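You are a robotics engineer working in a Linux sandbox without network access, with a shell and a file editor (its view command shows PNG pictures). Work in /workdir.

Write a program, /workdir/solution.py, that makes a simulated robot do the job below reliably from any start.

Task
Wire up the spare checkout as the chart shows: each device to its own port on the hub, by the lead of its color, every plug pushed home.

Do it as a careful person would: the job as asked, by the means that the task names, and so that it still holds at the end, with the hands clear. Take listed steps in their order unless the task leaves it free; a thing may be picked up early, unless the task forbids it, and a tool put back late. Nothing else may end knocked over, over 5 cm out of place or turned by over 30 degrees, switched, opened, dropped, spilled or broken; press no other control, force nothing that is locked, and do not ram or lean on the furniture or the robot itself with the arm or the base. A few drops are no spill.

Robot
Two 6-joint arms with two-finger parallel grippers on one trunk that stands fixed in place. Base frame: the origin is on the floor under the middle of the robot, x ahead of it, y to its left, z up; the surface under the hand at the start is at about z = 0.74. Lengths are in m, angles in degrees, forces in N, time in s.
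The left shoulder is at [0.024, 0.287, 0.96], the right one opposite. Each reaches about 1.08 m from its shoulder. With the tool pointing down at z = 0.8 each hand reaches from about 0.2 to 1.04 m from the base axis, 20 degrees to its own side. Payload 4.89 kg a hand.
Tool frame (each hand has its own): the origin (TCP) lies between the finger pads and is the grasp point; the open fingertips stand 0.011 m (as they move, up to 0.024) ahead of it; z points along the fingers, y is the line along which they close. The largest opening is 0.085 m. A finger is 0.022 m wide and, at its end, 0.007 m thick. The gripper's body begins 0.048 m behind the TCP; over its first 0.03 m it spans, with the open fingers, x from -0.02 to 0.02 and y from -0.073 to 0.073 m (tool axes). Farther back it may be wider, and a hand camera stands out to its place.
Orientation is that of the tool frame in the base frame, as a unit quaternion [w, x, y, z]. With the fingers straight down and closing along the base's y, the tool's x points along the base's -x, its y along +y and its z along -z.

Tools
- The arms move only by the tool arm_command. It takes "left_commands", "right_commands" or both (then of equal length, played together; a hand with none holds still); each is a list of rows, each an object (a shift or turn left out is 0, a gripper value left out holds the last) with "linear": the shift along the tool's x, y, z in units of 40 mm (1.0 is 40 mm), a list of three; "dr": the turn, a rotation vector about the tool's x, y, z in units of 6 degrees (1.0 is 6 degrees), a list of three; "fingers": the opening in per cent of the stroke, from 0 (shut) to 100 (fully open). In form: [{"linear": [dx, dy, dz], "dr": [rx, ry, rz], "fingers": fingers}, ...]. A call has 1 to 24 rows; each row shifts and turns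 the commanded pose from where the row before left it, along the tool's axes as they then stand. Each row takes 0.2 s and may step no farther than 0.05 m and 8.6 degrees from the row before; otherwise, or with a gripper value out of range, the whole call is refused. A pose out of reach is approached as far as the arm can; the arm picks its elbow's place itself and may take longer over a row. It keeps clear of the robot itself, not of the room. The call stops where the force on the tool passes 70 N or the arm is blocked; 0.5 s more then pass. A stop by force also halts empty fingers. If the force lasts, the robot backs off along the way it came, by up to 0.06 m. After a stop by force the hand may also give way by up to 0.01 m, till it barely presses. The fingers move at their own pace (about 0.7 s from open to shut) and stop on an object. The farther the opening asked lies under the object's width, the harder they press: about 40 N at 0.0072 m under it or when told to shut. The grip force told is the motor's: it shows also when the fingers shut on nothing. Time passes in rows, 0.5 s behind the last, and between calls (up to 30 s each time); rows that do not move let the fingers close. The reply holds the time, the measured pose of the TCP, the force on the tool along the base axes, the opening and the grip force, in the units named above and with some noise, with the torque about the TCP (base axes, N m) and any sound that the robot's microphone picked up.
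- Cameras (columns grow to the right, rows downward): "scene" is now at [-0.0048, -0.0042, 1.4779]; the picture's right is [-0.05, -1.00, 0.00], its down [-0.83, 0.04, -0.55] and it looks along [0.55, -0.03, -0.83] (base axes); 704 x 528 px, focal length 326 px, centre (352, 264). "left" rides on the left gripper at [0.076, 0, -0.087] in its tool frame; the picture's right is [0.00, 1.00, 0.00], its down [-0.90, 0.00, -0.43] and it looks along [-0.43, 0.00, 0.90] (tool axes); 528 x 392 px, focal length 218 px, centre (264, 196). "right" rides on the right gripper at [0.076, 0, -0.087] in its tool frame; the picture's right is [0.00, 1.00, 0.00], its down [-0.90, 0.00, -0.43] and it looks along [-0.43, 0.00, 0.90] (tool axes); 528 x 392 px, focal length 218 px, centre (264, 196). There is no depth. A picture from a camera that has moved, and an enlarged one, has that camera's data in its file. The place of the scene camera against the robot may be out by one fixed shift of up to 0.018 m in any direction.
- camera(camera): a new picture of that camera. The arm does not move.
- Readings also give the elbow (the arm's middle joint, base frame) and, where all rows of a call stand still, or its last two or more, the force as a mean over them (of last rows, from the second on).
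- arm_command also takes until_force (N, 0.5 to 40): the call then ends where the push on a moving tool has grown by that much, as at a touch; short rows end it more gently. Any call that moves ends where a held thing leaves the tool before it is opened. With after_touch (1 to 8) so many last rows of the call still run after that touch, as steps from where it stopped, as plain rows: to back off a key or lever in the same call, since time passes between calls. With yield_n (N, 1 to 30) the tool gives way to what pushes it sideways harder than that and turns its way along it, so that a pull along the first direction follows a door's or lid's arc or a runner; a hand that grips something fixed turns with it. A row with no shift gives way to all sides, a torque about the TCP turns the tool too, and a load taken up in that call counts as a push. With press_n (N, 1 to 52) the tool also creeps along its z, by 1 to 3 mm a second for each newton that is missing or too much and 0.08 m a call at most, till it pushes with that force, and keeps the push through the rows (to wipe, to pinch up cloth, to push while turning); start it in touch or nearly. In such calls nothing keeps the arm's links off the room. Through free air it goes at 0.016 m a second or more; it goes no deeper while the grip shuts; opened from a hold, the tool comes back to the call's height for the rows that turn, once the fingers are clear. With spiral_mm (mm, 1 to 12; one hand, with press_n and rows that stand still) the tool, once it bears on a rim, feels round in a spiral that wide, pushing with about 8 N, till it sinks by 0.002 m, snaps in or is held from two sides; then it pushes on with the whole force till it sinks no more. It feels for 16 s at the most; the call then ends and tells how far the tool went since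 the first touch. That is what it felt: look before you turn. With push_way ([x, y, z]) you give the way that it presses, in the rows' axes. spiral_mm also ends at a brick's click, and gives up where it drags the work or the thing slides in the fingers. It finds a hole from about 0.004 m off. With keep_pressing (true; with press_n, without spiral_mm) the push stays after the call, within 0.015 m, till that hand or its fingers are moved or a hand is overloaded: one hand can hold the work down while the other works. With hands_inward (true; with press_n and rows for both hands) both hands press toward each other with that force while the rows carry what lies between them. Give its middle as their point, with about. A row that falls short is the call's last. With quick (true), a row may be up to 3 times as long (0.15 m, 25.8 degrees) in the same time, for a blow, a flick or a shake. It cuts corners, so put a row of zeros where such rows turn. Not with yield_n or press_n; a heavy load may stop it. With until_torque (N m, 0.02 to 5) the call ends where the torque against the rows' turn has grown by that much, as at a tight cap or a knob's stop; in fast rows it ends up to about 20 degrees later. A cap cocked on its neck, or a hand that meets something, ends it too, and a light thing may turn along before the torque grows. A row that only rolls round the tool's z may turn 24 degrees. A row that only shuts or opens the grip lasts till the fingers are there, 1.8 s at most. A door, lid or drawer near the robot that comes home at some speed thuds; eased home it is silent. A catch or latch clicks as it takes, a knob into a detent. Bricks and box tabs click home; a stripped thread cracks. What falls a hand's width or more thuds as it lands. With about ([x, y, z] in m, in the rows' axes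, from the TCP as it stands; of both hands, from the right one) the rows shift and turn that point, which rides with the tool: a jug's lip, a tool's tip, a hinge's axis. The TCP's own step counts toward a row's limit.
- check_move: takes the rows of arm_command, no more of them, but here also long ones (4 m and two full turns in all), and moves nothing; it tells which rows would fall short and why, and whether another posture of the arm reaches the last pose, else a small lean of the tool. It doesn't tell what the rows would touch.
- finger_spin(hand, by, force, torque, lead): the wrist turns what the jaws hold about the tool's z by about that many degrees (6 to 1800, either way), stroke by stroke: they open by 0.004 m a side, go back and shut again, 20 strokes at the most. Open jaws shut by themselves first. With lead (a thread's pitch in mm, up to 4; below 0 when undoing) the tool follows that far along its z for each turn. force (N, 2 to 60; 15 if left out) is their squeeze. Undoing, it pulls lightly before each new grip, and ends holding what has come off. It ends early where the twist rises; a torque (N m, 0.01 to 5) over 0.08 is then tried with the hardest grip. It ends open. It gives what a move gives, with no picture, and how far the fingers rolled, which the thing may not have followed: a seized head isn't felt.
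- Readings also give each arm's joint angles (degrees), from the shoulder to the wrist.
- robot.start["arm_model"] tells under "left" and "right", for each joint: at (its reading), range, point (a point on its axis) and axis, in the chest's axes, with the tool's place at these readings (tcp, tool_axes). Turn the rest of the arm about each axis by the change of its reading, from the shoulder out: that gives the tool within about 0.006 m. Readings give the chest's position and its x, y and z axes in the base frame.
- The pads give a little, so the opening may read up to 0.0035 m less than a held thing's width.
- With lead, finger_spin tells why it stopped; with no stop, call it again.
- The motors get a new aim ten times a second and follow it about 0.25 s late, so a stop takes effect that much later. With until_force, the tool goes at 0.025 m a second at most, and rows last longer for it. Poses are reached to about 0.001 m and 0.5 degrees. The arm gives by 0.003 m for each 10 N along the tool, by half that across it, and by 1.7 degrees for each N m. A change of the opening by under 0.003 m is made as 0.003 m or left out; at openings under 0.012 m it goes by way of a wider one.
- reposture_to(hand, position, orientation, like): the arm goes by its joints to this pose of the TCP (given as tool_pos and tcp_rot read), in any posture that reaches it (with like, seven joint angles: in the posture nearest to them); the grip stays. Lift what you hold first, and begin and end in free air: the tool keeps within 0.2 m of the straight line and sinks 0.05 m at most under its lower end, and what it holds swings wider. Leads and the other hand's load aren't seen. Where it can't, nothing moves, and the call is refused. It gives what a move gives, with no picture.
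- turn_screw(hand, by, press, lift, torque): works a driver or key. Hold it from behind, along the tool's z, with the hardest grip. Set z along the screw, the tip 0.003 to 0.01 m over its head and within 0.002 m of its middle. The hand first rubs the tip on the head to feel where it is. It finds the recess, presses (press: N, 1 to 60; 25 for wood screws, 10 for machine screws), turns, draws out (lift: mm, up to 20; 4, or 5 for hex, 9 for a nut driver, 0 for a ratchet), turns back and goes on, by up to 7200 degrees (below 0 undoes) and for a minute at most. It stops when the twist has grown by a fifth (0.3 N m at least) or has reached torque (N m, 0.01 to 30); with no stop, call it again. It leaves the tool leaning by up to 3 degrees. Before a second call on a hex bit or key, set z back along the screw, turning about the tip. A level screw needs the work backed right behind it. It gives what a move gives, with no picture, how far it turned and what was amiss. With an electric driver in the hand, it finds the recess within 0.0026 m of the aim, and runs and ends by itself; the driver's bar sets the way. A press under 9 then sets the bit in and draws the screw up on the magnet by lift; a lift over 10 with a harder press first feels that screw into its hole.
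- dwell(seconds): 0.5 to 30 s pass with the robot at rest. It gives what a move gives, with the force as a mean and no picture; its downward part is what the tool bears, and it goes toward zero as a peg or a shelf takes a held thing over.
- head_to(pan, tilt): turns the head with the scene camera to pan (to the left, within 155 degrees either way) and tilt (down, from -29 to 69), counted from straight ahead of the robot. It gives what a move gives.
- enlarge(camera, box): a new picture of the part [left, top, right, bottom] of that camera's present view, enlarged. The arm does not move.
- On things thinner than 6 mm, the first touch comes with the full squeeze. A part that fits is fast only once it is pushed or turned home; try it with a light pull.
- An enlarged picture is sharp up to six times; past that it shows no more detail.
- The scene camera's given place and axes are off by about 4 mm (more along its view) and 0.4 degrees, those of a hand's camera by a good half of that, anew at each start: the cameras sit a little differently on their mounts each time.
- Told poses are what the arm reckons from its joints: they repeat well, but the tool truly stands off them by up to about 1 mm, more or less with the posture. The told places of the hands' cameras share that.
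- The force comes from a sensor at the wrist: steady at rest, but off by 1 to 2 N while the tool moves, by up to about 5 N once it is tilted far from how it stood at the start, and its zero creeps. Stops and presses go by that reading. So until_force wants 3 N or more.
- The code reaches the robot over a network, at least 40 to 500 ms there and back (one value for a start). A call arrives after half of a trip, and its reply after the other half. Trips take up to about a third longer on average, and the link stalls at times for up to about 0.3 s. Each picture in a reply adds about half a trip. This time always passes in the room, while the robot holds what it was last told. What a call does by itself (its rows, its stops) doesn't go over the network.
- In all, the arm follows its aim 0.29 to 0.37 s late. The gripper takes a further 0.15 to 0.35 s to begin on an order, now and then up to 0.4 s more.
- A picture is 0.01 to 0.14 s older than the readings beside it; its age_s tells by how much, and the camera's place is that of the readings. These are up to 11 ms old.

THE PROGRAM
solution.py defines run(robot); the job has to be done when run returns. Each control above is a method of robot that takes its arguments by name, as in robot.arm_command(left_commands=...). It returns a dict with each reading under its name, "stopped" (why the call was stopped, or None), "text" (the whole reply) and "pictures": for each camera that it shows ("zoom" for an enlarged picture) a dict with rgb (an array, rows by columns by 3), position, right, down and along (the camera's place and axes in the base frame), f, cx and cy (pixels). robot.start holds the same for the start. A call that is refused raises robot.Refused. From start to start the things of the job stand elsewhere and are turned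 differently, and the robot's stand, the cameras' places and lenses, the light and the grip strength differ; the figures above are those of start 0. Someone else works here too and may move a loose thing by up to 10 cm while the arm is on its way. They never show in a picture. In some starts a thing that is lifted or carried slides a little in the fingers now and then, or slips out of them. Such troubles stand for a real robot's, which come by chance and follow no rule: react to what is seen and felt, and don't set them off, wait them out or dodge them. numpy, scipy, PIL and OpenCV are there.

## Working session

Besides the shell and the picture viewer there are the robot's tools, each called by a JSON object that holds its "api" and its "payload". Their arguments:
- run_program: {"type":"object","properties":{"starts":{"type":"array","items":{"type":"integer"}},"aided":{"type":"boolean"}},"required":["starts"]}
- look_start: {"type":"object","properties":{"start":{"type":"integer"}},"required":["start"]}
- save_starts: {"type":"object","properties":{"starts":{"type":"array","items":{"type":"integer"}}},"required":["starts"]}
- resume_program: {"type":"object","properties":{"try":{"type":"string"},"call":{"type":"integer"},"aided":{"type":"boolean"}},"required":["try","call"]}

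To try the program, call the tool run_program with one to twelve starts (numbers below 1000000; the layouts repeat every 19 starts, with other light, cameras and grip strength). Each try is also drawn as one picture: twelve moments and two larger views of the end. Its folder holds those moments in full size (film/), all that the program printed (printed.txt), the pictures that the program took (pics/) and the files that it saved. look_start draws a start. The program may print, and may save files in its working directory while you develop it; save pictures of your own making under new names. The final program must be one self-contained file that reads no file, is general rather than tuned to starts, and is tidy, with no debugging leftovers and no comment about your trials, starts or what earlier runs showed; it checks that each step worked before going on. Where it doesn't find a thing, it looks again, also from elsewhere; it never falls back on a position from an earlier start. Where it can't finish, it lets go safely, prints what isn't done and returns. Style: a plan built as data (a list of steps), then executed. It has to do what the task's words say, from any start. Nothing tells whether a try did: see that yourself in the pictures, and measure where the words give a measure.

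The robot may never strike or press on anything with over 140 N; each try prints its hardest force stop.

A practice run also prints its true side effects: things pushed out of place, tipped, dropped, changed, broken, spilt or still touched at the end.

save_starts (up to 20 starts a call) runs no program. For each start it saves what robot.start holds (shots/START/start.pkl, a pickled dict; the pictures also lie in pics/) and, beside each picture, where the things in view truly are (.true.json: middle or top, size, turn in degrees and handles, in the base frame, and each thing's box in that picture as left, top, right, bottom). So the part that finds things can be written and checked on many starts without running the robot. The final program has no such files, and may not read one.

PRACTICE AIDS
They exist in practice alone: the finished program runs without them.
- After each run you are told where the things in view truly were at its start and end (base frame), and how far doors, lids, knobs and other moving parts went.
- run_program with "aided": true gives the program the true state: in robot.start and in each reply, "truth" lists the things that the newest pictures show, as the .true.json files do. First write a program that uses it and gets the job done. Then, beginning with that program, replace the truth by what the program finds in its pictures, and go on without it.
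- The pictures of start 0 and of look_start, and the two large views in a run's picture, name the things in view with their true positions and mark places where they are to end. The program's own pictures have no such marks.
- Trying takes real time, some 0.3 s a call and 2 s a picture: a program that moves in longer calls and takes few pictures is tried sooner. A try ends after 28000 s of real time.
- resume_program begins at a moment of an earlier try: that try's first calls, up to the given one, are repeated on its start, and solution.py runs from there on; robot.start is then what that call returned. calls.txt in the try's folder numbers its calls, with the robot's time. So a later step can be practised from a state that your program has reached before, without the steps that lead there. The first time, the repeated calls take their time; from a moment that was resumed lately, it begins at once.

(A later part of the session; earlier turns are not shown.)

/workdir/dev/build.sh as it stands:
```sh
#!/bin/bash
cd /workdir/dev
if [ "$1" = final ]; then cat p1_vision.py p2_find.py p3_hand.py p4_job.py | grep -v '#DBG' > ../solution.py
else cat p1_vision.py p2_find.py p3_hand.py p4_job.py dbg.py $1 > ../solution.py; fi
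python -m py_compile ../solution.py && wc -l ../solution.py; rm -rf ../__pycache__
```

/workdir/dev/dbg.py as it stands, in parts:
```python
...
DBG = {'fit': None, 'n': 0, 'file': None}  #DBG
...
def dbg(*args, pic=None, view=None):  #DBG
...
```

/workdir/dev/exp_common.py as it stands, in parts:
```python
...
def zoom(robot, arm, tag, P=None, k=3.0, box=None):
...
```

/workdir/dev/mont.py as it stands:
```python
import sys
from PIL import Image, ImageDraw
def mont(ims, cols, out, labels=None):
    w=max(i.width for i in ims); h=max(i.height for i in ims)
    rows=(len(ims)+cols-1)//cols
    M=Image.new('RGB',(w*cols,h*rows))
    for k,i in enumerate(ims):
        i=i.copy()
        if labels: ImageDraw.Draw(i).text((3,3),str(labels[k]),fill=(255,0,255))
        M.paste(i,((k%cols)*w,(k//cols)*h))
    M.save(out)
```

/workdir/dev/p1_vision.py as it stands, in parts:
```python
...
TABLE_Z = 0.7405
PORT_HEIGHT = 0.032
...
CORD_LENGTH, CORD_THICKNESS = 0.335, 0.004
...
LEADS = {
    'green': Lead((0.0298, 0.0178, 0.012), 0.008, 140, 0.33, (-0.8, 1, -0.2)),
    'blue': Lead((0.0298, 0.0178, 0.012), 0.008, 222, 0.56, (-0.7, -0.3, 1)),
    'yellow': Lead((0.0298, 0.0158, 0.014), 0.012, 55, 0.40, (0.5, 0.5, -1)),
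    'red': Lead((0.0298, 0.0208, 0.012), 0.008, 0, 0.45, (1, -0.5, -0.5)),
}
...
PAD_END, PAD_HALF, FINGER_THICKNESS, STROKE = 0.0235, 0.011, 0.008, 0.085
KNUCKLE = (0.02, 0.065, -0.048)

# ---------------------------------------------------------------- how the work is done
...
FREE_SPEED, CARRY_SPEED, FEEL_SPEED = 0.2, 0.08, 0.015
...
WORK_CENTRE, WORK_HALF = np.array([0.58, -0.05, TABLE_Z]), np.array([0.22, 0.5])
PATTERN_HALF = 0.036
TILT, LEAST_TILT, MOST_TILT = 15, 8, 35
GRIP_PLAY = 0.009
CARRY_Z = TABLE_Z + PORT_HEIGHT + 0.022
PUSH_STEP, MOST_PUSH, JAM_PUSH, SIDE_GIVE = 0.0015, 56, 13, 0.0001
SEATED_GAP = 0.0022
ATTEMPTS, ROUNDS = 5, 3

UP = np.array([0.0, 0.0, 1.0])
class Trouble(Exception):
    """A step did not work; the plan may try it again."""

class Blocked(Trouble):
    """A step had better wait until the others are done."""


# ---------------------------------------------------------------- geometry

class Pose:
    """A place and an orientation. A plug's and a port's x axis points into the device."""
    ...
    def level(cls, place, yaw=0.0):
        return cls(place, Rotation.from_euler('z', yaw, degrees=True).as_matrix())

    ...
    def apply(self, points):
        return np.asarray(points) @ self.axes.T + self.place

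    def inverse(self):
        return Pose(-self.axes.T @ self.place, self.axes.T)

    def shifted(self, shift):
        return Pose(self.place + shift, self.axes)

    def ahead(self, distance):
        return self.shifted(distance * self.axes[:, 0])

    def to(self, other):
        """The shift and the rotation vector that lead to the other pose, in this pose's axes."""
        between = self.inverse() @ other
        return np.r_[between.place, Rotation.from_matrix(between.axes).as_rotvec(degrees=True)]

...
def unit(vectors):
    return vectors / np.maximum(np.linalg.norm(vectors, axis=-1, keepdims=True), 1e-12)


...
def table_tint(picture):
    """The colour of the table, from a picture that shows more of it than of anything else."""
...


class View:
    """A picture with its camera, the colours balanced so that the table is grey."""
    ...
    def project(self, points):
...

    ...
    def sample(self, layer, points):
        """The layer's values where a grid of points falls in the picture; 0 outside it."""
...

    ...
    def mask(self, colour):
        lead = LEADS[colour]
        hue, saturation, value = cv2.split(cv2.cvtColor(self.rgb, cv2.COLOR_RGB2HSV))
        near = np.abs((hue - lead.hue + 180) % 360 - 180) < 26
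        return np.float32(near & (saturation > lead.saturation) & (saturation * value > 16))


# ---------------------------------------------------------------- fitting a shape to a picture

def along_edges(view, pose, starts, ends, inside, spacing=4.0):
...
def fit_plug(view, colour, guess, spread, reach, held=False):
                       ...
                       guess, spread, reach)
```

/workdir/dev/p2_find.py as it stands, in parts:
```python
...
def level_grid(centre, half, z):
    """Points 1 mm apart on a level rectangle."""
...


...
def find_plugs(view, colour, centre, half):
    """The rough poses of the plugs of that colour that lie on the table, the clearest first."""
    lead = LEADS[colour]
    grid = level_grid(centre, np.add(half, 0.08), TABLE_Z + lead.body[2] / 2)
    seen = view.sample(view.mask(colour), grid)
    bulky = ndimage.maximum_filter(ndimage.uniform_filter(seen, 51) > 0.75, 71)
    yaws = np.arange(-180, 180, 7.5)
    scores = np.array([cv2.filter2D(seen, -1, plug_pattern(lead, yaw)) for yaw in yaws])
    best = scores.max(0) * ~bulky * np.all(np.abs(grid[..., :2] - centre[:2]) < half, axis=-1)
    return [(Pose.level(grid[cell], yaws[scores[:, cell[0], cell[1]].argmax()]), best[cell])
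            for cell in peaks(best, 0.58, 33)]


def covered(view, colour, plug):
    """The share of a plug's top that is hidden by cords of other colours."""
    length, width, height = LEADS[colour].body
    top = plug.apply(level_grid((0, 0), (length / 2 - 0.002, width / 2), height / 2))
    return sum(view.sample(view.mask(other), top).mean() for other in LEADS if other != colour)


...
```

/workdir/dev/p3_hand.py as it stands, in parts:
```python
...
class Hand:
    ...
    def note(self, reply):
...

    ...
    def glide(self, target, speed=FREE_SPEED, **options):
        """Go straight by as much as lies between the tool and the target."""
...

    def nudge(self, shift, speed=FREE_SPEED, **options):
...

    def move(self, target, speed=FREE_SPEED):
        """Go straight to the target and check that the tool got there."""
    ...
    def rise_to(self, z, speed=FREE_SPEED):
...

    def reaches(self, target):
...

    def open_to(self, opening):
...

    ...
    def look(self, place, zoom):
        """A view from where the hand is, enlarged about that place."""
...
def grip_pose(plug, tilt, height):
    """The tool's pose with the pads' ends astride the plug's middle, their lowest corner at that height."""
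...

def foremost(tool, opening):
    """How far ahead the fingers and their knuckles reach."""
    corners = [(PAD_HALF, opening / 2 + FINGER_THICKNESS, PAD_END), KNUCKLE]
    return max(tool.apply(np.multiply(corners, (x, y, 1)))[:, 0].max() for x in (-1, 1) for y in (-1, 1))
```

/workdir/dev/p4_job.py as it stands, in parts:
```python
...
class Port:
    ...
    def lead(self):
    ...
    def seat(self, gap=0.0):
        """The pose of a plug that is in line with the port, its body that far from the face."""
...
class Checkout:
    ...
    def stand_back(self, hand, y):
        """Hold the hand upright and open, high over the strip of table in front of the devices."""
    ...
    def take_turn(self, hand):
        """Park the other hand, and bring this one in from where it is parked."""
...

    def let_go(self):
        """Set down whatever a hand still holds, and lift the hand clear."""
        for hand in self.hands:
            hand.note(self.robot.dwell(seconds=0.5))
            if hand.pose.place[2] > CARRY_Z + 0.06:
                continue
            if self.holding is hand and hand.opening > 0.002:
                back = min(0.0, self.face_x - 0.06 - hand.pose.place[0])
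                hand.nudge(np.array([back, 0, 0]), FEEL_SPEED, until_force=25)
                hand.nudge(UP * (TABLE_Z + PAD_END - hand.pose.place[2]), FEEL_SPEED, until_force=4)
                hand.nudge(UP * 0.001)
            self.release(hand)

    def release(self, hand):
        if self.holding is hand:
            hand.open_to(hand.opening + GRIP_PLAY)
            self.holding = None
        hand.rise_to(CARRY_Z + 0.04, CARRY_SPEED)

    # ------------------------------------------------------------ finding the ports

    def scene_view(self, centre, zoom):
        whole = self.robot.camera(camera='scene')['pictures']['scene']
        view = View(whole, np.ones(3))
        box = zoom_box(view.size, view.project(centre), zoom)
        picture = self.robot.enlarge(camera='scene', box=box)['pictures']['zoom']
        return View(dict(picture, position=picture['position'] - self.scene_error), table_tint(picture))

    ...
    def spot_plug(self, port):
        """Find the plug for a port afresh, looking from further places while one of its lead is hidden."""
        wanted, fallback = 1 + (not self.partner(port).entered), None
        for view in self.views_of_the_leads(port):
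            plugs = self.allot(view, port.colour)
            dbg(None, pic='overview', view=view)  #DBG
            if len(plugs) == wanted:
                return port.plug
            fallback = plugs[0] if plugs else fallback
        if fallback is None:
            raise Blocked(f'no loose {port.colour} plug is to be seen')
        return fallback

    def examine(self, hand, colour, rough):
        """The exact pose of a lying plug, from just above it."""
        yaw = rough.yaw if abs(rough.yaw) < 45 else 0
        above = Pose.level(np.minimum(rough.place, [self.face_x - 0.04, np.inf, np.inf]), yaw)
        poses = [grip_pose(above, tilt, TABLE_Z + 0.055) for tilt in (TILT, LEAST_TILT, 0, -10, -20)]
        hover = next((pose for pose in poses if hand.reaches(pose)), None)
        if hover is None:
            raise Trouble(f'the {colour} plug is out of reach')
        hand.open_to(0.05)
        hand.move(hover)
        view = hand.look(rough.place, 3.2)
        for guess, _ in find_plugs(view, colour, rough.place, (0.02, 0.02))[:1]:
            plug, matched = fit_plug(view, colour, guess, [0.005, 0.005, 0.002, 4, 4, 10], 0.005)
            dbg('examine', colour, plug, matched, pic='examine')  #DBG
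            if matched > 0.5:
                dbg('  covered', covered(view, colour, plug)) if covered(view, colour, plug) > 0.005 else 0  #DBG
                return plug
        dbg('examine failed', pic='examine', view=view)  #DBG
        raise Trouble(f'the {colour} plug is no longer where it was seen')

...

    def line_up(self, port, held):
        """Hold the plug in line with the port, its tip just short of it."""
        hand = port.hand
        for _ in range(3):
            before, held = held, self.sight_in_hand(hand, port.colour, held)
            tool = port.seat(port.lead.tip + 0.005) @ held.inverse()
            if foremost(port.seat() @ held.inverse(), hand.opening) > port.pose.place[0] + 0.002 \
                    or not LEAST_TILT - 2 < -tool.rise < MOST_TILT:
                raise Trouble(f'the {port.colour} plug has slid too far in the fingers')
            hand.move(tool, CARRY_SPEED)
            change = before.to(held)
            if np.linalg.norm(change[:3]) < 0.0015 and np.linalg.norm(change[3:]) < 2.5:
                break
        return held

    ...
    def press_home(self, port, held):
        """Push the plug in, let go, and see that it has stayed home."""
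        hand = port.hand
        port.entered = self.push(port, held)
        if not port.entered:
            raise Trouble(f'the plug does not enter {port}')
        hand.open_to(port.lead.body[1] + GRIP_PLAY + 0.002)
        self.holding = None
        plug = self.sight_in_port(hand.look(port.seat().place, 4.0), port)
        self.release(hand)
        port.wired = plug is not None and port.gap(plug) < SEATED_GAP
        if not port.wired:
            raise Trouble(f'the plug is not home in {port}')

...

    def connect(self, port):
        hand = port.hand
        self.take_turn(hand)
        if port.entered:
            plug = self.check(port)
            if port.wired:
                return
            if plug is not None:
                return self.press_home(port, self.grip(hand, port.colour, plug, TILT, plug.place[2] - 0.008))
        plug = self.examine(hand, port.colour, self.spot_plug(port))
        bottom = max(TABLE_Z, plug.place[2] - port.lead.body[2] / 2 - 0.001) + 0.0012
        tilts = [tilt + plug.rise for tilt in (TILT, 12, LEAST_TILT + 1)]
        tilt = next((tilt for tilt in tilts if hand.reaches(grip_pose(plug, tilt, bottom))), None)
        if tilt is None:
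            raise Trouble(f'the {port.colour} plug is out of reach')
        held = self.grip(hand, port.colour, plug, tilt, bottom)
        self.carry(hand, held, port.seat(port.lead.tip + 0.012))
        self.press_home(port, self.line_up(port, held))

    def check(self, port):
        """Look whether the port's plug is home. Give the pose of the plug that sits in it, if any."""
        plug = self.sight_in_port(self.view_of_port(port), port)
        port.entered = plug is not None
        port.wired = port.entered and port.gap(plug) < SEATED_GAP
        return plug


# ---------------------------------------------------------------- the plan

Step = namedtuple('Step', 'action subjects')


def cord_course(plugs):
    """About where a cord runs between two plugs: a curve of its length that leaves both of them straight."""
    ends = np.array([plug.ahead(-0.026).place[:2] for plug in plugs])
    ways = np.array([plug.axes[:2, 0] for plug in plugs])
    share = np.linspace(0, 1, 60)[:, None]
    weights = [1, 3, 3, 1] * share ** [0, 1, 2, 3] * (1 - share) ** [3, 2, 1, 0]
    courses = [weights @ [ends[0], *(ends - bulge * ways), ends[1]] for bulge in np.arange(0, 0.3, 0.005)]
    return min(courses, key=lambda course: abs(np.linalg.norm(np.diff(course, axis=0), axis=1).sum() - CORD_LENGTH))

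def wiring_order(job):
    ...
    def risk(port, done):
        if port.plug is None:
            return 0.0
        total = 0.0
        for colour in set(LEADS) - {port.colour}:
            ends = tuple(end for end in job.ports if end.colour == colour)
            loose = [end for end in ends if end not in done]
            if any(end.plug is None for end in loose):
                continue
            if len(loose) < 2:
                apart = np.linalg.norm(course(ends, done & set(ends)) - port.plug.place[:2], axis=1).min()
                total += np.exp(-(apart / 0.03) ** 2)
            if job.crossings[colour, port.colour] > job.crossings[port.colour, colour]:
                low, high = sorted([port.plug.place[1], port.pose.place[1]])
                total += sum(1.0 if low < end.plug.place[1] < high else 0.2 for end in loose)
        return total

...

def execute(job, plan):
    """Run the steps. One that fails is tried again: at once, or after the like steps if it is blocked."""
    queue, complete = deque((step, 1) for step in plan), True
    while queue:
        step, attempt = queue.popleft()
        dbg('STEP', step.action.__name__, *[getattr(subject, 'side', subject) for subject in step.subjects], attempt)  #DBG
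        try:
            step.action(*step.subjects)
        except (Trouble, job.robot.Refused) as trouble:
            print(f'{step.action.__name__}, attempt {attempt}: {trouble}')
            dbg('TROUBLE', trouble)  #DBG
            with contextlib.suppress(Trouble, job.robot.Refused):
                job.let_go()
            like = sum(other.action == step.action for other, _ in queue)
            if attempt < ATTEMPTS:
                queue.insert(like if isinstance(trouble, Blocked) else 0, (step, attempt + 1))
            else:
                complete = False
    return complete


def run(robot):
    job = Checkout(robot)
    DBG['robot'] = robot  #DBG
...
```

```bash
cd /workdir/dev; cat > sub.py <<'E'
def sub(f,a,b,n=1):
    s=open(f).read(); assert s.count(a)>=1,(f,a); assert n!=1 or s.count(a)==1,(f,a,s.count(a)); open(f,'w').write(s.replace(a,b))
def between(f,a,b,new):
    s=open(f).read(); i=s.index(a); j=s.index(b,i) if b else len(s); open(f,'w').write(s[:i]+new+s[j:])
E
python - <<'E'
from sub import *
f='p1_vision.py'
between(f,"class Blocked","# ---------------------------------------------------------------- geometry",'''class Cramped(Trouble):
    """A plug lies where the fingers cannot take it, and has to be drawn out first."""


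''')
sub(f,"KNUCKLE = (0.02, 0.065, -0.048)\n","KNUCKLE, CAMERA_CORNER = (0.02, 0.065, -0.048), (0.1, 0.025, -0.087)\n")
sub(f,"GRIP_PLAY = 0.009\nCARRY_Z = TABLE_Z + PORT_HEIGHT + 0.022\n","GRIP_PLAY, PINCH_OPENING = 0.009, 0.018\nHOVER_Z, CARRY_Z, CARRY_LANE = TABLE_Z + 0.055, TABLE_Z + 0.054, 0.09\n")
sub(f,"ATTEMPTS, ROUNDS = 5, 3","ATTEMPTS, ROUNDS = 4, 4")

f='p2_find.py'
sub(f,"""    seen = view.sample(view.mask(colour), grid)
    bulky""","""    seen = view.sample(view.mask(colour), grid)
    under_cords = ndimage.grey_closing(seen, 11) * ndimage.maximum_filter(view.sample(view.others(colour), grid), 5)
    seen = np.maximum(seen, 0.8 * under_cords)
    bulky""")
sub(f,"""    return sum(view.sample(view.mask(other), top).mean() for other in LEADS if other != colour)
""","""    return view.sample(view.others(colour), top).mean()


def trace_cord(view, colour, plug):
    \"\"\"Poses along a plug's cord, as far as it can be followed. They point toward the plug.\"\"\"
    seen = cv2.GaussianBlur(view.mask(colour), (0, 0), 1.0)
    turns, ray = np.arange(-40, 41, 4), np.outer(np.arange(2, 19), [-0.001, 0, 0])
    track = [Pose.level([*plug.ahead(-0.02).place[:2], TABLE_Z + CORD_THICKNESS / 2], plug.yaw)]
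    while len(track) < 55:
        ways = [Pose.level(track[-1].place, track[-1].yaw + turn) for turn in turns]
        scores = view.sample(seen, [way.apply(ray) for way in ways]).mean(1) - 0.002 * np.abs(turns)
        if scores.max() < 0.12:
            break
        track.append(ways[scores.argmax()].ahead(-TRACE_STEP))
    return [Pose.level(spot.place, np.degrees(np.arctan2(*(before.place - after.place)[1::-1])))
            for before, spot, after in zip(track, track[2:], track[4:])]
""")
f='p1_vision.py'
sub(f,"PATTERN_HALF = 0.036\n","PATTERN_HALF, TRACE_STEP = 0.036, 0.004\n")
sub(f,"""(saturation * value > 16))
""","""(saturation * value > 16))

    def others(self, colour):
        return np.max([self.mask(other) for other in LEADS if other != colour], axis=0)
""")
f='p3_hand.py'
between(f,"def foremost",None,'''def foremost(tool, opening):
    """How far ahead the fingers, their knuckles and the camera reach."""
    corners = np.array([(PAD_HALF, opening / 2 + FINGER_THICKNESS, PAD_END), KNUCKLE])
    corners = np.vstack([corners, corners * [-1, 1, 1], CAMERA_CORNER])
    return tool.apply(np.vstack([corners, corners * [1, -1, 1]]))[:, 0].max()
''')

f='p4_job.py'
between(f,"    def let_go(self):","    # ------------------------------------------------------------ finding the ports",'''    def let_go(self):
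        """Set down whatever is still held, and lift the hands clear."""
        for hand in self.hands:
            hand.note(self.robot.dwell(seconds=0.5))
        if self.holding and not self.holding.entered and self.holding.hand.opening > 0.001:
            hand = self.holding.hand
            back = min(0.0, self.face_x - CARRY_LANE - hand.pose.place[0])
            hand.nudge(np.array([back, 0, 0]), FEEL_SPEED, until_force=25)
            hand.nudge(UP * (TABLE_Z + PAD_END - hand.pose.place[2]), FEEL_SPEED, until_force=4)
            hand.nudge(UP * 0.001)
        self.release()
        for hand in self.hands:
            hand.rise_to(CARRY_Z + 0.04, CARRY_SPEED)

    def release(self):
        if self.holding:
            hand, self.holding = self.holding.hand, None
            hand.open_to(max(hand.opening + GRIP_PLAY + 0.002, PINCH_OPENING))

    def has_room(self, tool, opening):
        """Whether a hand at that pose stays clear of the devices and of the plugs that stick out of them."""
        sticking = [port.seat(gap).place for port in self.ports if port.entered for gap in (0, 0.015, 0.03)]
        local = tool.inverse().apply(np.reshape(sticking, (-1, 3)))
        touching = np.all(np.abs(local[:, :2]) < (PAD_HALF + 0.012, opening / 2 + 0.022), axis=1)
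        return foremost(tool, opening) < self.face_x - 0.002 and not touching.any()

''')
between(f,"    def examine(self","    def line_up(self",'''    def examine(self, port, rough):
        """The exact pose of a lying plug, from just above it."""
        hand, colour = port.hand, port.colour
        yaw = rough.yaw if abs(rough.yaw) < 45 else 0
        above = Pose.level(np.minimum(rough.place, [self.face_x - 0.055, np.inf, np.inf]), yaw)
        poses = [grip_pose(above, tilt, HOVER_Z) for tilt in (TILT, LEAST_TILT, 0, -10, -20)]
        hover = next((pose for pose in poses if hand.reaches(pose)), None)
        if hover is None:
            raise Trouble(f'the {colour} plug is out of reach')
        hand.open_to(0.05)
        hand.move(hover)
        view = hand.look(rough.place, 3.2)
        guesses = find_plugs(view, colour, rough.place, (0.025, 0.025))
        if not guesses:
            dbg('examine failed', pic='examine', view=view)  #DBG
            raise Cramped(f'the {colour} plug does not lie flat where it was seen')
        plug, matched = fit_plug(view, colour, guesses[0][0], [0.005, 0.005, 0.002, 4, 4, 10], 0.005)
        dbg('examine', colour, plug, matched, covered(view, colour, plug), pic='examine')  #DBG
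        if matched < 0.6 or abs(plug.rise) > 20:
            raise Cramped(f'the {colour} plug does not lie flat')
        if covered(view, colour, plug) > 0.08:
            raise Cramped(f'another cord lies on the {colour} plug')
        return plug

    # ------------------------------------------------------------ handling a plug

    def lower(self, hand, low, opening):
        """Bring the fingers down from above the wired plugs, feeling for anything in their way."""
        hand.rise_to(low.place[2] + 0.015)
        hand.move(low.shifted(UP * max(HOVER_Z + PAD_END - 0.008 - low.place[2], 0.022)))
        hand.open_to(opening)
        if hand.glide(low, FEEL_SPEED, until_force=5)['stopped']:
            hand.nudge(UP * 0.001)
        dbg('  down', low.to(hand.pose) * [1e3, 1e3, 1e3, 1, 1, 1], hand.force)  #DBG
        if hand.pose.place[2] - low.place[2] > 0.006:
            raise Cramped('something lies in the way of the fingers')

    def grip(self, port, plug, low):
        """Shut the fingers on a plug's sides, above any cord that lies by it. Give its pose in the hand."""
        hand, width = port.hand, port.lead.body[1]
        self.lower(hand, low, width + GRIP_PLAY)
        for _ in range(2):
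            hand.open_to(0)
            self.holding = port
            dbg('  shut', hand.opening, hand.force)  #DBG
            if abs(hand.opening - width) < 0.0013:
                return self.sight_in_hand(port, hand.pose.inverse() @ plug)
            if hand.opening < width / 2:
                raise Trouble(f'the {port.colour} plug is no longer where it was seen')
            hand.open_to(width + GRIP_PLAY)
            self.holding = None
            if hand.pose.place[2] - low.place[2] > 0.002:
                break
            hand.nudge(UP * CORD_THICKNESS)
        raise Cramped(f'the fingers do not shut on the {port.colour} plug alone')

    def pick(self, port):
        """Take the loose plug meant for the port. Give its pose in the hand."""
        plug = self.examine(port, self.spot_plug(port))
        bottom = max(TABLE_Z, plug.place[2] - port.lead.body[2] / 2 - 0.001) + 0.0012
        poses = [grip_pose(plug, tilt + plug.rise, bottom) for tilt in (TILT, 12, LEAST_TILT + 1, 22, 0, -12)]
        poses = [pose for pose in poses if self.has_room(pose, port.lead.body[1] + GRIP_PLAY)]
        low = next((pose for pose in poses if port.hand.reaches(pose)), None)
        if low is None:
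            raise Cramped(f'the hand has no room at the {port.colour} plug')
        return self.grip(port, plug, low)

    def sight_in_hand(self, port, held):
        """Where the plug now sits in the hand; it may have slid or swung between the pads."""
        hand, colour = port.hand, port.colour
        expected = hand.pose @ held
        view = hand.look(expected.place, 4.5)
        guess = Pose.level(expected.place, expected.yaw) @ Pose.step([0, 0, 0, 0, -expected.rise, 0])
        best, most = None, 0.0
        for swing, slide in itertools.product((0, -15, 15), (0, -0.006, 0.006)):
            plug, matched = fit_plug(view, colour, guess @ Pose.step([slide, 0, 0, 0, swing, 0]),
                                     [0.004, 0.002, 0.003, 1, 8, 1.5], 0.004, held=True)
            if matched > most:
                best, most = plug, matched
                dbg('  in hand', expected.to(plug) * [1e3, 1e3, 1e3, 1, 1, 1], matched, pic='in hand')  #DBG
            if most > 0.8:
                break
        if most < 0.55:
            dbg(None, pic='in hand?', view=view)  #DBG
            raise Trouble(f'the {colour} plug does not show between the fingers')
        if covered(view, colour, best) > 0.005: dbg('  covered', covered(view, colour, best))  #DBG
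        if covered(view, colour, best) > 0.08:
            raise Cramped(f'another cord is caught in the fingers with the {colour} plug')
        return hand.pose.inverse() @ best

    def require_good_hold(self, port, held):
        tool = port.seat() @ held.inverse()
        if foremost(tool, port.hand.opening) > port.pose.place[0] + 0.002 or not LEAST_TILT - 2 < -tool.rise < MOST_TILT:
            raise Trouble(f'the {port.colour} plug has to be taken anew to go into its port')

    def carry(self, port, held):
        """Take the plug over the cords to its port, along a lane that keeps away from the wired plugs."""
        hand = port.hand

        def bring(plug, x, z):
            hand.move(Pose([x, plug.place[1], z], plug.axes) @ held.inverse(), CARRY_SPEED)
            if hand.opening < 0.008:
                raise Trouble('the plug has slipped out of the fingers')

        start, goal, lane = hand.pose @ held, port.seat(port.lead.tip + 0.012), self.face_x - CARRY_LANE
        bring(start, start.place[0], CARRY_Z)
        if start.place[0] > lane:
            bring(start, lane, CARRY_Z)
        bring(goal, lane, CARRY_Z)
        self.require_good_hold(port, held)
        bring(goal, goal.place[0] - 0.02, CARRY_Z)
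        bring(goal, goal.place[0], goal.place[2])

''')
between(f,"            before, held = held, self.sight_in_hand","            change = before.to(held)",'''            before, held = held, self.sight_in_hand(port, held)
            self.require_good_hold(port, held)
            hand.move(port.seat(port.lead.tip + 0.005) @ held.inverse(), CARRY_SPEED)
''')
sub(f,"""        hand.open_to(port.lead.body[1] + GRIP_PLAY + 0.002)
        self.holding = None
""","""        self.release()
""")
sub(f,"        self.release(hand)\n","        hand.rise_to(CARRY_Z + 0.04, CARRY_SPEED)\n")
between(f,"    def connect(self, port):","    def check(self, port):",'''    def connect(self, port):
        """Bring a plug of the port's colour to it and push it home; push again one that is not quite home."""
        self.take_turn(port.hand)
        plug = self.check(port) if port.entered else None
        if port.wired:
            return
        if plug is None:
            held = self.pick(port)
            self.carry(port, held)
            held = self.line_up(port, held)
        else:
            held = self.grip(port, plug, grip_pose(plug, TILT, plug.place[2] - 0.008))
        self.press_home(port, held)

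    def free_spot(self, port, plug):
        """The nearest place on a plug's cord that leaves room for the fingers, and how far along it that is."""
        hand = port.hand
        behind = plug.ahead(-0.06).place
        self.stand_back(hand, behind[1])
        view = hand.look(behind, 1.6)
        others, choices = view.others(port.colour), []
        track = trace_cord(view, port.colour, plug)
        for count, spot in enumerate(track):
            along = 0.028 + count * TRACE_STEP
            roomy = all(self.has_room(grip_pose(spot, tilt, TABLE_Z), 0.04) for tilt in (0, TILT))
            if along > 0.042 and roomy:
                crowding = view.sample(others, spot.apply(level_grid((0, 0), (0.024, 0.024), 0))).mean()
                choices.append((along + 2 * crowding, along, spot))
        for _, along, spot in sorted(choices, key=lambda choice: choice[0])[:12]:
            if hand.reaches(grip_pose(spot, 0, TABLE_Z)):
                dbg_track(view, track, spot); dbg('  spot', spot, along, len(track), pic='track', view=view)  #DBG
                return spot, along
        dbg_track(view, track, None); dbg('  no spot', len(track), pic='track', view=view)  #DBG
        raise Trouble(f'the {port.colour} cord does not lie free anywhere')

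    def draw_out(self, port):
        """Pinch a cramped plug's cord where that lies free, and pull till the plug has come there."""
        if port.entered:
            return
        hand, plug, partner = port.hand, self.spot_plug(port), self.partner(port)
        spot, along = self.free_spot(port, plug)
        self.lower(hand, grip_pose(spot, 0, TABLE_Z), PINCH_OPENING)
        hand.nudge(UP * 0.0007)
        hand.open_to(0)
        self.holding = port
        dbg('  pinch', hand.opening, hand.force)  #DBG
        if not 0.0005 < hand.opening < 0.007:
            raise Trouble(f'the fingers have missed the {port.colour} cord')
        hand.nudge(UP * 0.012, CARRY_SPEED)
        way = unit((spot.place - plug.place) * [1, 1, 0])
        for pull in np.arange(along, 0, -0.015):
            end = hand.pose.shifted(pull * way)
            slack = not partner.entered or np.linalg.norm(end.place - partner.seat().place) < CORD_LENGTH + 0.01 - along
            if slack and self.has_room(end, PINCH_OPENING) and hand.reaches(end):
                dbg('  pull', pull, way)  #DBG
                hand.glide(end, FEEL_SPEED, until_force=6)
                break
        self.let_go()

''')
sub(f,"raise Blocked(f'no loose","raise Trouble(f'no loose")
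between(f,"def execute","def run",'''def execute(job, plan):
    """Run the steps, and tell whether all worked. One that fails is tried again, a cramped plug drawn out first."""
    queue, complete = deque((step, ATTEMPTS) for step in plan), True
    while queue:
        step, attempts = queue.popleft()
        dbg('STEP', step.action.__name__, *[getattr(subject, 'side', subject) for subject in step.subjects], attempts)  #DBG
        try:
            step.action(*step.subjects)
        except (Trouble, job.robot.Refused) as trouble:
            print(f'{step.action.__name__}: {trouble}')
            dbg('TROUBLE', trouble)  #DBG
            with contextlib.suppress(Trouble, job.robot.Refused):
                job.let_go()
            if attempts == 1:
                complete = False
                continue
            queue.appendleft((step, attempts - 1))
            if isinstance(trouble, Cramped):
                queue.appendleft((Step(job.draw_out, step.subjects), 1))
    return complete


''')
sub(f,"""        total = 0.0
        for colour in set""","""        partner, total = job.partner(port), 0.0
        if partner not in done and partner.plug is not None:
            travel = np.linalg.norm(port.plug.place - port.seat().place)
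            total += 5 * travel * np.exp(-((job.face_x - partner.plug.place[0]) / 0.06) ** 2)
        for colour in set""")
open('dbg.py','a').write('''def dbg_track(view, track, spot):  #DBG
    view.raw = np.ascontiguousarray(view.raw.copy())  #DBG
    for p in track: cv2.circle(view.raw, tuple(np.int32(view.project(p.place) * 16)), 20, (255, 0, 255), -1, shift=4)  #DBG
    if spot: cv2.polylines(view.raw, [np.int32(view.project(spot.apply([[.024,.024,0],[.024,-.024,0],[-.024,-.024,0],[-.024,.024,0]])))], True, (0, 255, 255))  #DBG
''')
E
grep -n Blocked p*.py; ./build.sh; python -m pyflakes ../solution.py 2>&1 | head
```

```text
1142 ../solution.py
python3.13: No module named pyflakes
```

{"api": "run_program", "payload": {"starts": [28,34,24]}}

```text
start 28: the program ran to its end; ended at 518 s after 449 calls; force stops 0; side effects: none; picture: runs/012_start28/film.png
truly, at the start (base frame, m): green lead middle [0.377, 0.299, 0.743]; green plug middle [0.473, 0.229, 0.746], turned -100.0 degrees; green plug middle [0.491, 0.331, 0.746], turned -100.0 degrees; blue lead middle [0.335, 0.055, 0.743]; blue plug middle [0.425, -0.022, 0.746], turned -105.0 degrees; blue plug middle [0.451, 0.078, 0.746], turned -105.0 degrees; yellow lead middle [0.378, -0.179, 0.743]; yellow plug middle [0.458, -0.089, 0.747], turned -67.0 degrees; yellow plug middle [0.499, -0.184, 0.747], turned -67.0 degrees; red lead middle [0.403, -0.374, 0.743]; red plug middle [0.48, -0.283, 0.746], turned -66.0 degrees; red plug middle [0.522, -0.379, 0.746], turned -66.0 degrees; wiring chart middle [0.809, -0.02, 0.873], turned -92.0 degrees; gumball refill jar middle [0.828, 0.41, 0.815], turned -102.0 degrees; globe middle [0.548, 0.505, 0.788], turned 90.0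 degrees
truly, at the end (base frame, m): green lead middle [0.437, 0.157, 0.757]; green plug middle [0.532, 0.049, 0.772], turned -90.0 degrees; green plug middle [0.532, 0.265, 0.772], turned -89.0 degrees; blue lead middle [0.429, 0.075, 0.755]; blue plug middle [0.532, 0.003, 0.772], turned -90.0 degrees; blue plug middle [0.532, 0.146, 0.772], turned -90.0 degrees; yellow lead middle [0.429, -0.116, 0.755]; yellow plug middle [0.534, -0.043, 0.772], turned -90.0 degrees; yellow plug middle [0.534, -0.188, 0.772], turned -90.0 degrees; red lead middle [0.436, -0.196, 0.758]; red plug middle [0.532, -0.089, 0.772], turned -90.0 degrees; red plug middle [0.532, -0.303, 0.772], turned -91.0 degrees; machine lid middle [0.398, 0.48, 0.755], turned 90.0 degrees; globe middle [0.548, 0.505, 0.788], turned 90.0 degrees; lock knob middle [0.463, 0.61, 0.75], turned 90.0 degrees; sealing ring middle [0.343, 0.615, 0.746], turned 90.0 degrees
Done: all eight plugs are home.

start 34: the program ran to its end; ended at 601 s after 484 calls; force stops 0; side effects: none; picture: runs/012_start34/film.png
truly, at the start (base frame, m): green lead middle [0.362, 0.194, 0.744]; green plug middle [0.48, 0.183, 0.746], turned -71.0 degrees; green plug middle [0.446, 0.281, 0.746], turned -69.0 degrees; blue lead middle [0.344, 0.128, 0.743]; blue plug middle [0.41, 0.029, 0.746], turned -121.0 degrees; blue plug middle [0.464, 0.117, 0.746], turned -119.0 degrees; yellow lead middle [0.358, -0.099, 0.743]; yellow plug middle [0.477, -0.08, 0.747], turned -107.0 degrees; yellow plug middle [0.447, -0.18, 0.747], turned -107.0 degrees; red lead middle [0.374, -0.261, 0.743]; red plug middle [0.493, -0.26, 0.746], turned -115.0 degrees; red plug middle [0.448, -0.354,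 0.746], turned -115.0 degrees; wiring chart middle [0.795, -0.07, 0.873], turned -95.0 degrees; gumball refill jar middle [0.828, 0.41, 0.815], turned -102.0 degrees
truly, at the end (base frame, m): green lead middle [0.437, 0.156, 0.757]; green plug middle [0.532, 0.049, 0.772], turned -91.0 degrees; green plug middle [0.532, 0.265, 0.772], turned -90.0 degrees; blue lead middle [0.429, 0.079, 0.755]; blue plug middle [0.532, 0.003, 0.772], turned -90.0 degrees; blue plug middle [0.532, 0.146, 0.772], turned -90.0 degrees; yellow lead middle [0.429, -0.115, 0.755]; yellow plug middle [0.534, -0.043, 0.772], turned -90.0 degrees; yellow plug middle [0.534, -0.188, 0.772], turned -90.0 degrees; red lead middle [0.437, -0.196, 0.758]; red plug middle [0.532, -0.089, 0.772], turned -90.0 degrees; red plug middle [0.532, -0.303, 0.772], turned -90.0 degrees; machine lid middle [0.398, 0.48, 0.755], turned 90.0 degrees; globe middle [0.548, 0.505, 0.788], turned 90.0 degrees; lock knob middle [0.463, 0.61, 0.75], turned 90.0 degrees; sealing ring middle [0.343, 0.615, 0.746], turned 90.0 degrees
connect: something lies in the way of the fingers
Done: all eight plugs are home.

start 24: the program ran to its end; ended at 624 s after 445 calls; force stops 0; side effects: none; picture: runs/012_start24/film.png
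truly, at the start (base frame, m): green lead middle [0.366, 0.143, 0.743]; green plug middle [0.455, 0.064, 0.746], turned -105.0 degrees; green plug middle [0.483, 0.165, 0.746], turned -105.0 degrees; blue lead middle [0.309, -0.014, 0.743]; blue plug middle [0.379, -0.111, 0.746], turned -118.0 degrees; blue plug middle [0.428, -0.019, 0.746], turned -118.0 degrees; yellow lead middle [0.386, -0.055, 0.748]; yellow plug middle [0.503, -0.043, 0.747], turned -110.0 degrees; yellow plug middle [0.467, -0.141, 0.747], turned -110.0 degrees; red lead middle [0.365, -0.243, 0.743]; red plug middle [0.479, -0.206, 0.746], turned -98.0 degrees; red plug middle [0.465, -0.309, 0.746], turned -98.0 degrees; wiring chart middle [0.807, 0.06, 0.873], turned -96.0 degrees
truly, at the end (base frame, m): green lead middle [0.438, 0.157, 0.755]; green plug middle [0.532, 0.049, 0.772], turned -90.0 degrees; green plug middle [0.532, 0.265, 0.772], turned -90.0 degrees; blue lead middle [0.429, 0.069, 0.755]; blue plug middle [0.532, 0.003, 0.772], turned -90.0 degrees; blue plug middle [0.532, 0.146, 0.772], turned -90.0 degrees; yellow lead middle [0.444, -0.083, 0.76]; yellow plug middle [0.534, -0.043, 0.772], turned -90.0 degrees; yellow plug middle [0.535, -0.188, 0.772], turned -90.0 degrees; red lead middle [0.437, -0.196, 0.758]; red plug middle [0.532, -0.089, 0.772], turned -90.0 degrees; red plug middle [0.533, -0.303, 0.772], turned -90.0 degrees; machine lid middle [0.398, 0.48, 0.755], turned 90.0 degrees; globe middle [0.548, 0.505, 0.788], turned 90.0 degrees; lock knob middle [0.463, 0.61, 0.75], turned 90.0 degrees; sealing ring middle [0.343, 0.615, 0.746], turned 90.0 degrees
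Done: all eight plugs are home.
```

```bash
cd /workdir; n=$(grep -n TROUBLE runs/012_start34/dbg.txt | head -1 | cut -d: -f1); sed -n "$((n-6)),$((n+18))p" runs/012_start34/dbg.txt | grep -v '^    tip' | cut -c1-190; python dev/stats.py 010 012 | tail -22
```

```text
STEP connect the blue port of the device 4
  loose blue (([446.1 28.5 746.5 | 0.0 0.0 -60.0] 0.9052) ([409.1 26.5 746.5 | 0.0 0.0 -22.5] 0.8888))
 <41>
examine blue [445.3 30.3 746.2 | -0.8 2.2 -61.4] 1 0 <42>
  stopped: stopped in row 14 (left hand): the force on the tool changed by as much as was asked; the commanded pose now l [442.7 35.5 776.9 | -180.0 12.6 118.7] [0.60 0.70 -0.10]
  down [-1.86 0.23 -11.12 -0.15 0.15 -0.09] [0.50 1.10 -0.20]
TROUBLE something lies in the way of the fingers
STEP draw_out the blue port of the device 1
  loose blue (([446.1 28.5 746.5 | 0.0 0.0 -60.0] 0.8638) ([410.1 26.5 746.5 | 0.0 0.0 -22.5] 0.8447))
 <43>
  spot [424.8 67.0 742.5 | 0.0 0.0 -63.0] 0.044 51 <44>
  stopped: stopped in row 16 (left hand): the force on the tool changed by as much as was asked; the commanded pose now l [424.8 66.5 768.2 | 179.8 0.5 116.8] [0.70 -0.10 1.00]
  down [-0.03 -0.91 -4.60 -0.20 -0.55 0.34] [0.90 0.30 0.50]
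  pinch 0.0027 [0.40 0.70 0.00]
  pull 0.044 [-0.48 0.88 -0.00]
  stopped: stopped in row 6 (left hand): the force on the tool changed by as much as was asked; the commanded pose now li [403.3 104.5 768.6 | 179.8 0.5 116.8] [0.50 -0.20 1.80]
STEP connect the blue port of the device 3
  loose blue (([422.1 66.5 746.5 | 0.0 0.0 -75.0] 0.8951) ([409.1 26.5 746.5 | 0.0 0.0 -37.5] 0.8381))
 <45>
examine blue [423.0 67.4 746.3 | -0.4 2.1 -72.1] 1 0 <46>
  down [-0.66 -1.13 -0.81 0.12 -0.37 0.02] [0.30 1.10 0.20]
  shut 0.018 [0.70 1.30 0.40]
  in hand [0.56 -1.44 1.02 0.44 0.58 0.23] 1 <47>
  in hand [-0.57 0.39 0.26 0.39 -0.00 -0.35] 1 <48>
010_start34 connect t the green port of the hub [-1.14 1.05 -0.05 -0.07 -0.89 -3.87] 0.781 <112>
010_start34 check the the blue port of the device [-2.28 1.57 0.00 -0.12 -0.10 0.37] 0.2347 <114>
010_start34 check the the green port of the hub [-1.26 1.37 -0.00 0.37 -0.96 -3.49] 0.6531 <115>
010_start34 check the the blue port of the hub [-0.37 -1.17 0.03 0.82 0.26 4.24] 0.9794 <116>
010_start37 connect t the green port of the device [0.55 0.18 0.04 -0.19 0.43 0.08] 0.8085 <25>
012_start24 connect t the green port of the hub [0.29 0.06 0.05 -0.19 -0.25 0.24] 0.8483 <40>
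after push 112
  mean [ 0.15  0.09  0.02 -0.02  0.01  0.05  0.93] 
  min  [-2.42 -0.54 -0.08 -0.5  -1.18 -4.25  0.62] 
  max  [1.22 1.71 0.09 0.48 0.87 0.57 0.97]
check 160
  mean [-0.2   0.12  0.02  0.03 -0.39  0.18  0.92] 
  min  [-4.6  -1.17 -0.02 -0.42 -1.31 -4.11  0.  ] 
  max  [0.91 1.66 0.05 0.82 0.68 4.7  1.  ]
push: max, last depth, side, up, early, steps 111
  mean [18.82 -0.22  1.6   2.93  3.39 14.07] 
  min  [10.6 -1.7  0.5  1.5  0.  12. ] 
  max  [57.1   0.91  3.07  9.8  12.21 18.  ]
in hand 253
  mean [-0.35 -0.14  0.41  0.1   0.09 -0.09  0.96] 
  min  [-1.95 -1.52 -1.04 -2.26 -4.49 -1.01  0.62] 
  max  [2.82 0.98 1.93 1.32 2.06 0.78 1.  ]
```

```bash
cd /workdir; python dev/pics.py 3 0.9 012_start34:41,42,44,45,46,47; python dev/stats.py 010 012 | grep -v start34 | head -12; grep -h '^    tip' runs/010_start*/dbg.txt | awk -F'[][]' '{split($4,a," "); if (a[1]<-45) print}' | head; grep -l 'tip.*\[-5[0-9]\.' runs/01[02]*/dbg.txt
```

```text
010_start24 check the the blue port of the hub [-4.00 0.00 0.00 0.00 0.00 0.00] 0 <65>
010_start24 check the the blue port of the hub [-4.00 0.00 0.00 0.00 0.00 0.00] 0 <92>
010_start24 check the the blue port of the hub [-4.00 0.00 0.00 0.00 0.00 0.00] 0 <116>
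010_start28 check the the red port of the device [-3.38 0.00 0.00 -0.04 -0.04 0.09] 0.1696 <65>
010_start28 check the the red port of the device [-3.23 0.00 0.00 -0.00 -0.05 0.01] 0.1681 <83>
010_start28 check the the red port of the device [-3.21 0.00 0.00 -0.10 -0.06 0.25] 0.1681 <101>
010_start29 connect t the green port of the device [0.71 -0.08 0.07 0.29 -0.45 0.00] 0.8099 <35>
010_start30 connect t the green port of the device [-0.07 0.06 0.07 0.08 0.87 0.21] 0.8369 <27>
010_start37 connect t the green port of the device [0.55 0.18 0.04 -0.19 0.43 0.08] 0.8085 <25>
012_start24 connect t the green port of the hub [0.29 0.06 0.05 -0.19 -0.25 0.24] 0.8483 <40>
after push 112
  mean [ 0.15  0.09  0.02 -0.02  0.01  0.05  0.93] 
    tip [6.61 -0.78 0.23] [-46.90 -0.26 3.50]
    tip [6.72 -0.79 0.33] [-49.80 0.23 4.40]
    tip [6.84 -0.84 0.21] [-54.40 0.43 2.70]
    tip [7.03 -0.98 -0.26] [-57.10 0.42 3.40]
runs/010_start34/dbg.txt
```

View /workdir/dev/a.png

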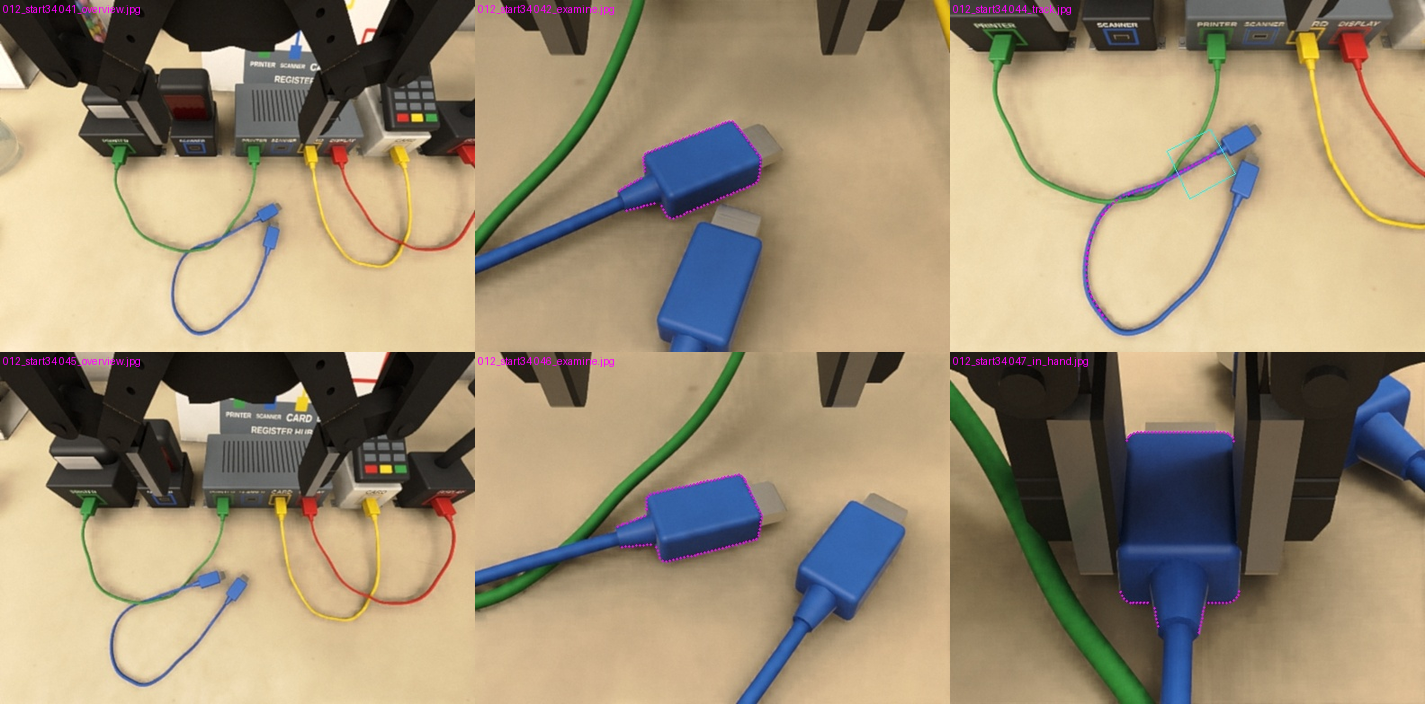

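```bash
cd /workdir; grep -H crossings runs/01[02]*/dbg.txt | sed 's/np.int64//g; s/runs.//; s/.dbg.txt:crossings//'; ls runs/012_start34/pics | head -30 | tr '\n' ' '; cat runs/012_start34/pics/$(ls runs/012_start34/pics | grep json | sed -n 3p)
```

```text
010_start22 {('blue', 'yellow'): (80)}
010_start24 {('yellow', 'blue'): (207)}
010_start27 {('blue', 'yellow'): (41)}
010_start28 {}
010_start29 {('green', 'blue'): (122)}
010_start30 {('red', 'yellow'): (62)}
010_start31 {('green', 'blue'): (56)}
010_start34 {('green', 'blue'): (56), ('blue', 'green'): (42)}
010_start35 {('green', 'blue'): (105)}
010_start36 {}
010_start37 {}
012_start24 {('blue', 'yellow'): (39), ('yellow', 'blue'): (133)}
012_start28 {}
012_start34 {('green', 'blue'): (55), ('blue', 'green'): (41)}
000_left.json 000_left.png 000_right.json 000_right.png 000_scene.json 000_scene.png 005_scene.json 005_scene.png 006_zoom.json 006_zoom.png 011_zoom.json 011_zoom.png 014_zoom.json 014_zoom.png 018_zoom.json 018_zoom.png 021_zoom.json 021_zoom.png 025_zoom.json 025_zoom.png 035_zoom.json 035_zoom.png 039_zoom.json 039_zoom.png 042_zoom.json 042_zoom.png 046_zoom.json 046_zoom.png 049_zoom.json 049_zoom.png {"position": [-0.0054, -0.0043, 1.4773], "right": [-0.0541, -0.9985, 0.0], "down": [-0.8354, 0.0453, -0.5477], "along": [0.5469, -0.0297, -0.8366], "f": 357.5, "cx": 352.0, "cy": 264.0, "age_s": 0.013}
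```

```bash
cd /workdir; cat > dev/t8.py <<'E'
import pickle,sys,time,json,glob
for f in ('p1_vision','p2_find','dbg'): exec(open(f'/workdir/dev/{f}.py').read())
sys.path.insert(0,'/workdir/dev')
from mont import *
def load(j):
    p=json.load(open(j)); p['rgb']=np.array(Image.open(j[:-4]+'png').convert('RGB')); return p
def scene_zooms(run):
    J=[j for j in sorted(glob.glob(f'/workdir/runs/{run}/pics/*zoom.json')) if json.load(open(j))['position'][2]>1.4]
    return [load(j) for j in J[1:4]]
def face_of(run):
    return float([l for l in open(f'/workdir/runs/{run}/dbg.txt') if l.startswith('port')][0].split('[')[1].split()[0])/1e3
if __name__=='__main__':
    ims=[]
    for run in ('012_start34','012_start24'):
        p=scene_zooms(run)[1]; v=View(p,table_tint(p)); g=level_grid((face_of(run)-.17,.1 if '34' in run else -.03),(.11,.14),TABLE_Z+.004)
        im=np.uint8(np.clip(v.sample(v.rgb,g),0,255)); ims.append(Image.fromarray(im[::-1,::-1]).resize((562,442),Image.LANCZOS))
        for c,k in zip(LEADS,[(0,255,0),(0,0,255),(255,255,0),(255,0,0)]): im[v.sample(v.mask(c),g)>.5]=k
        ims.append(Image.fromarray(im[::-1,::-1]).resize((562,442),Image.NEAREST))
    mont(ims,2,'dev/a.png')
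E
python dev/t8.py
```

```text
(no output)
```

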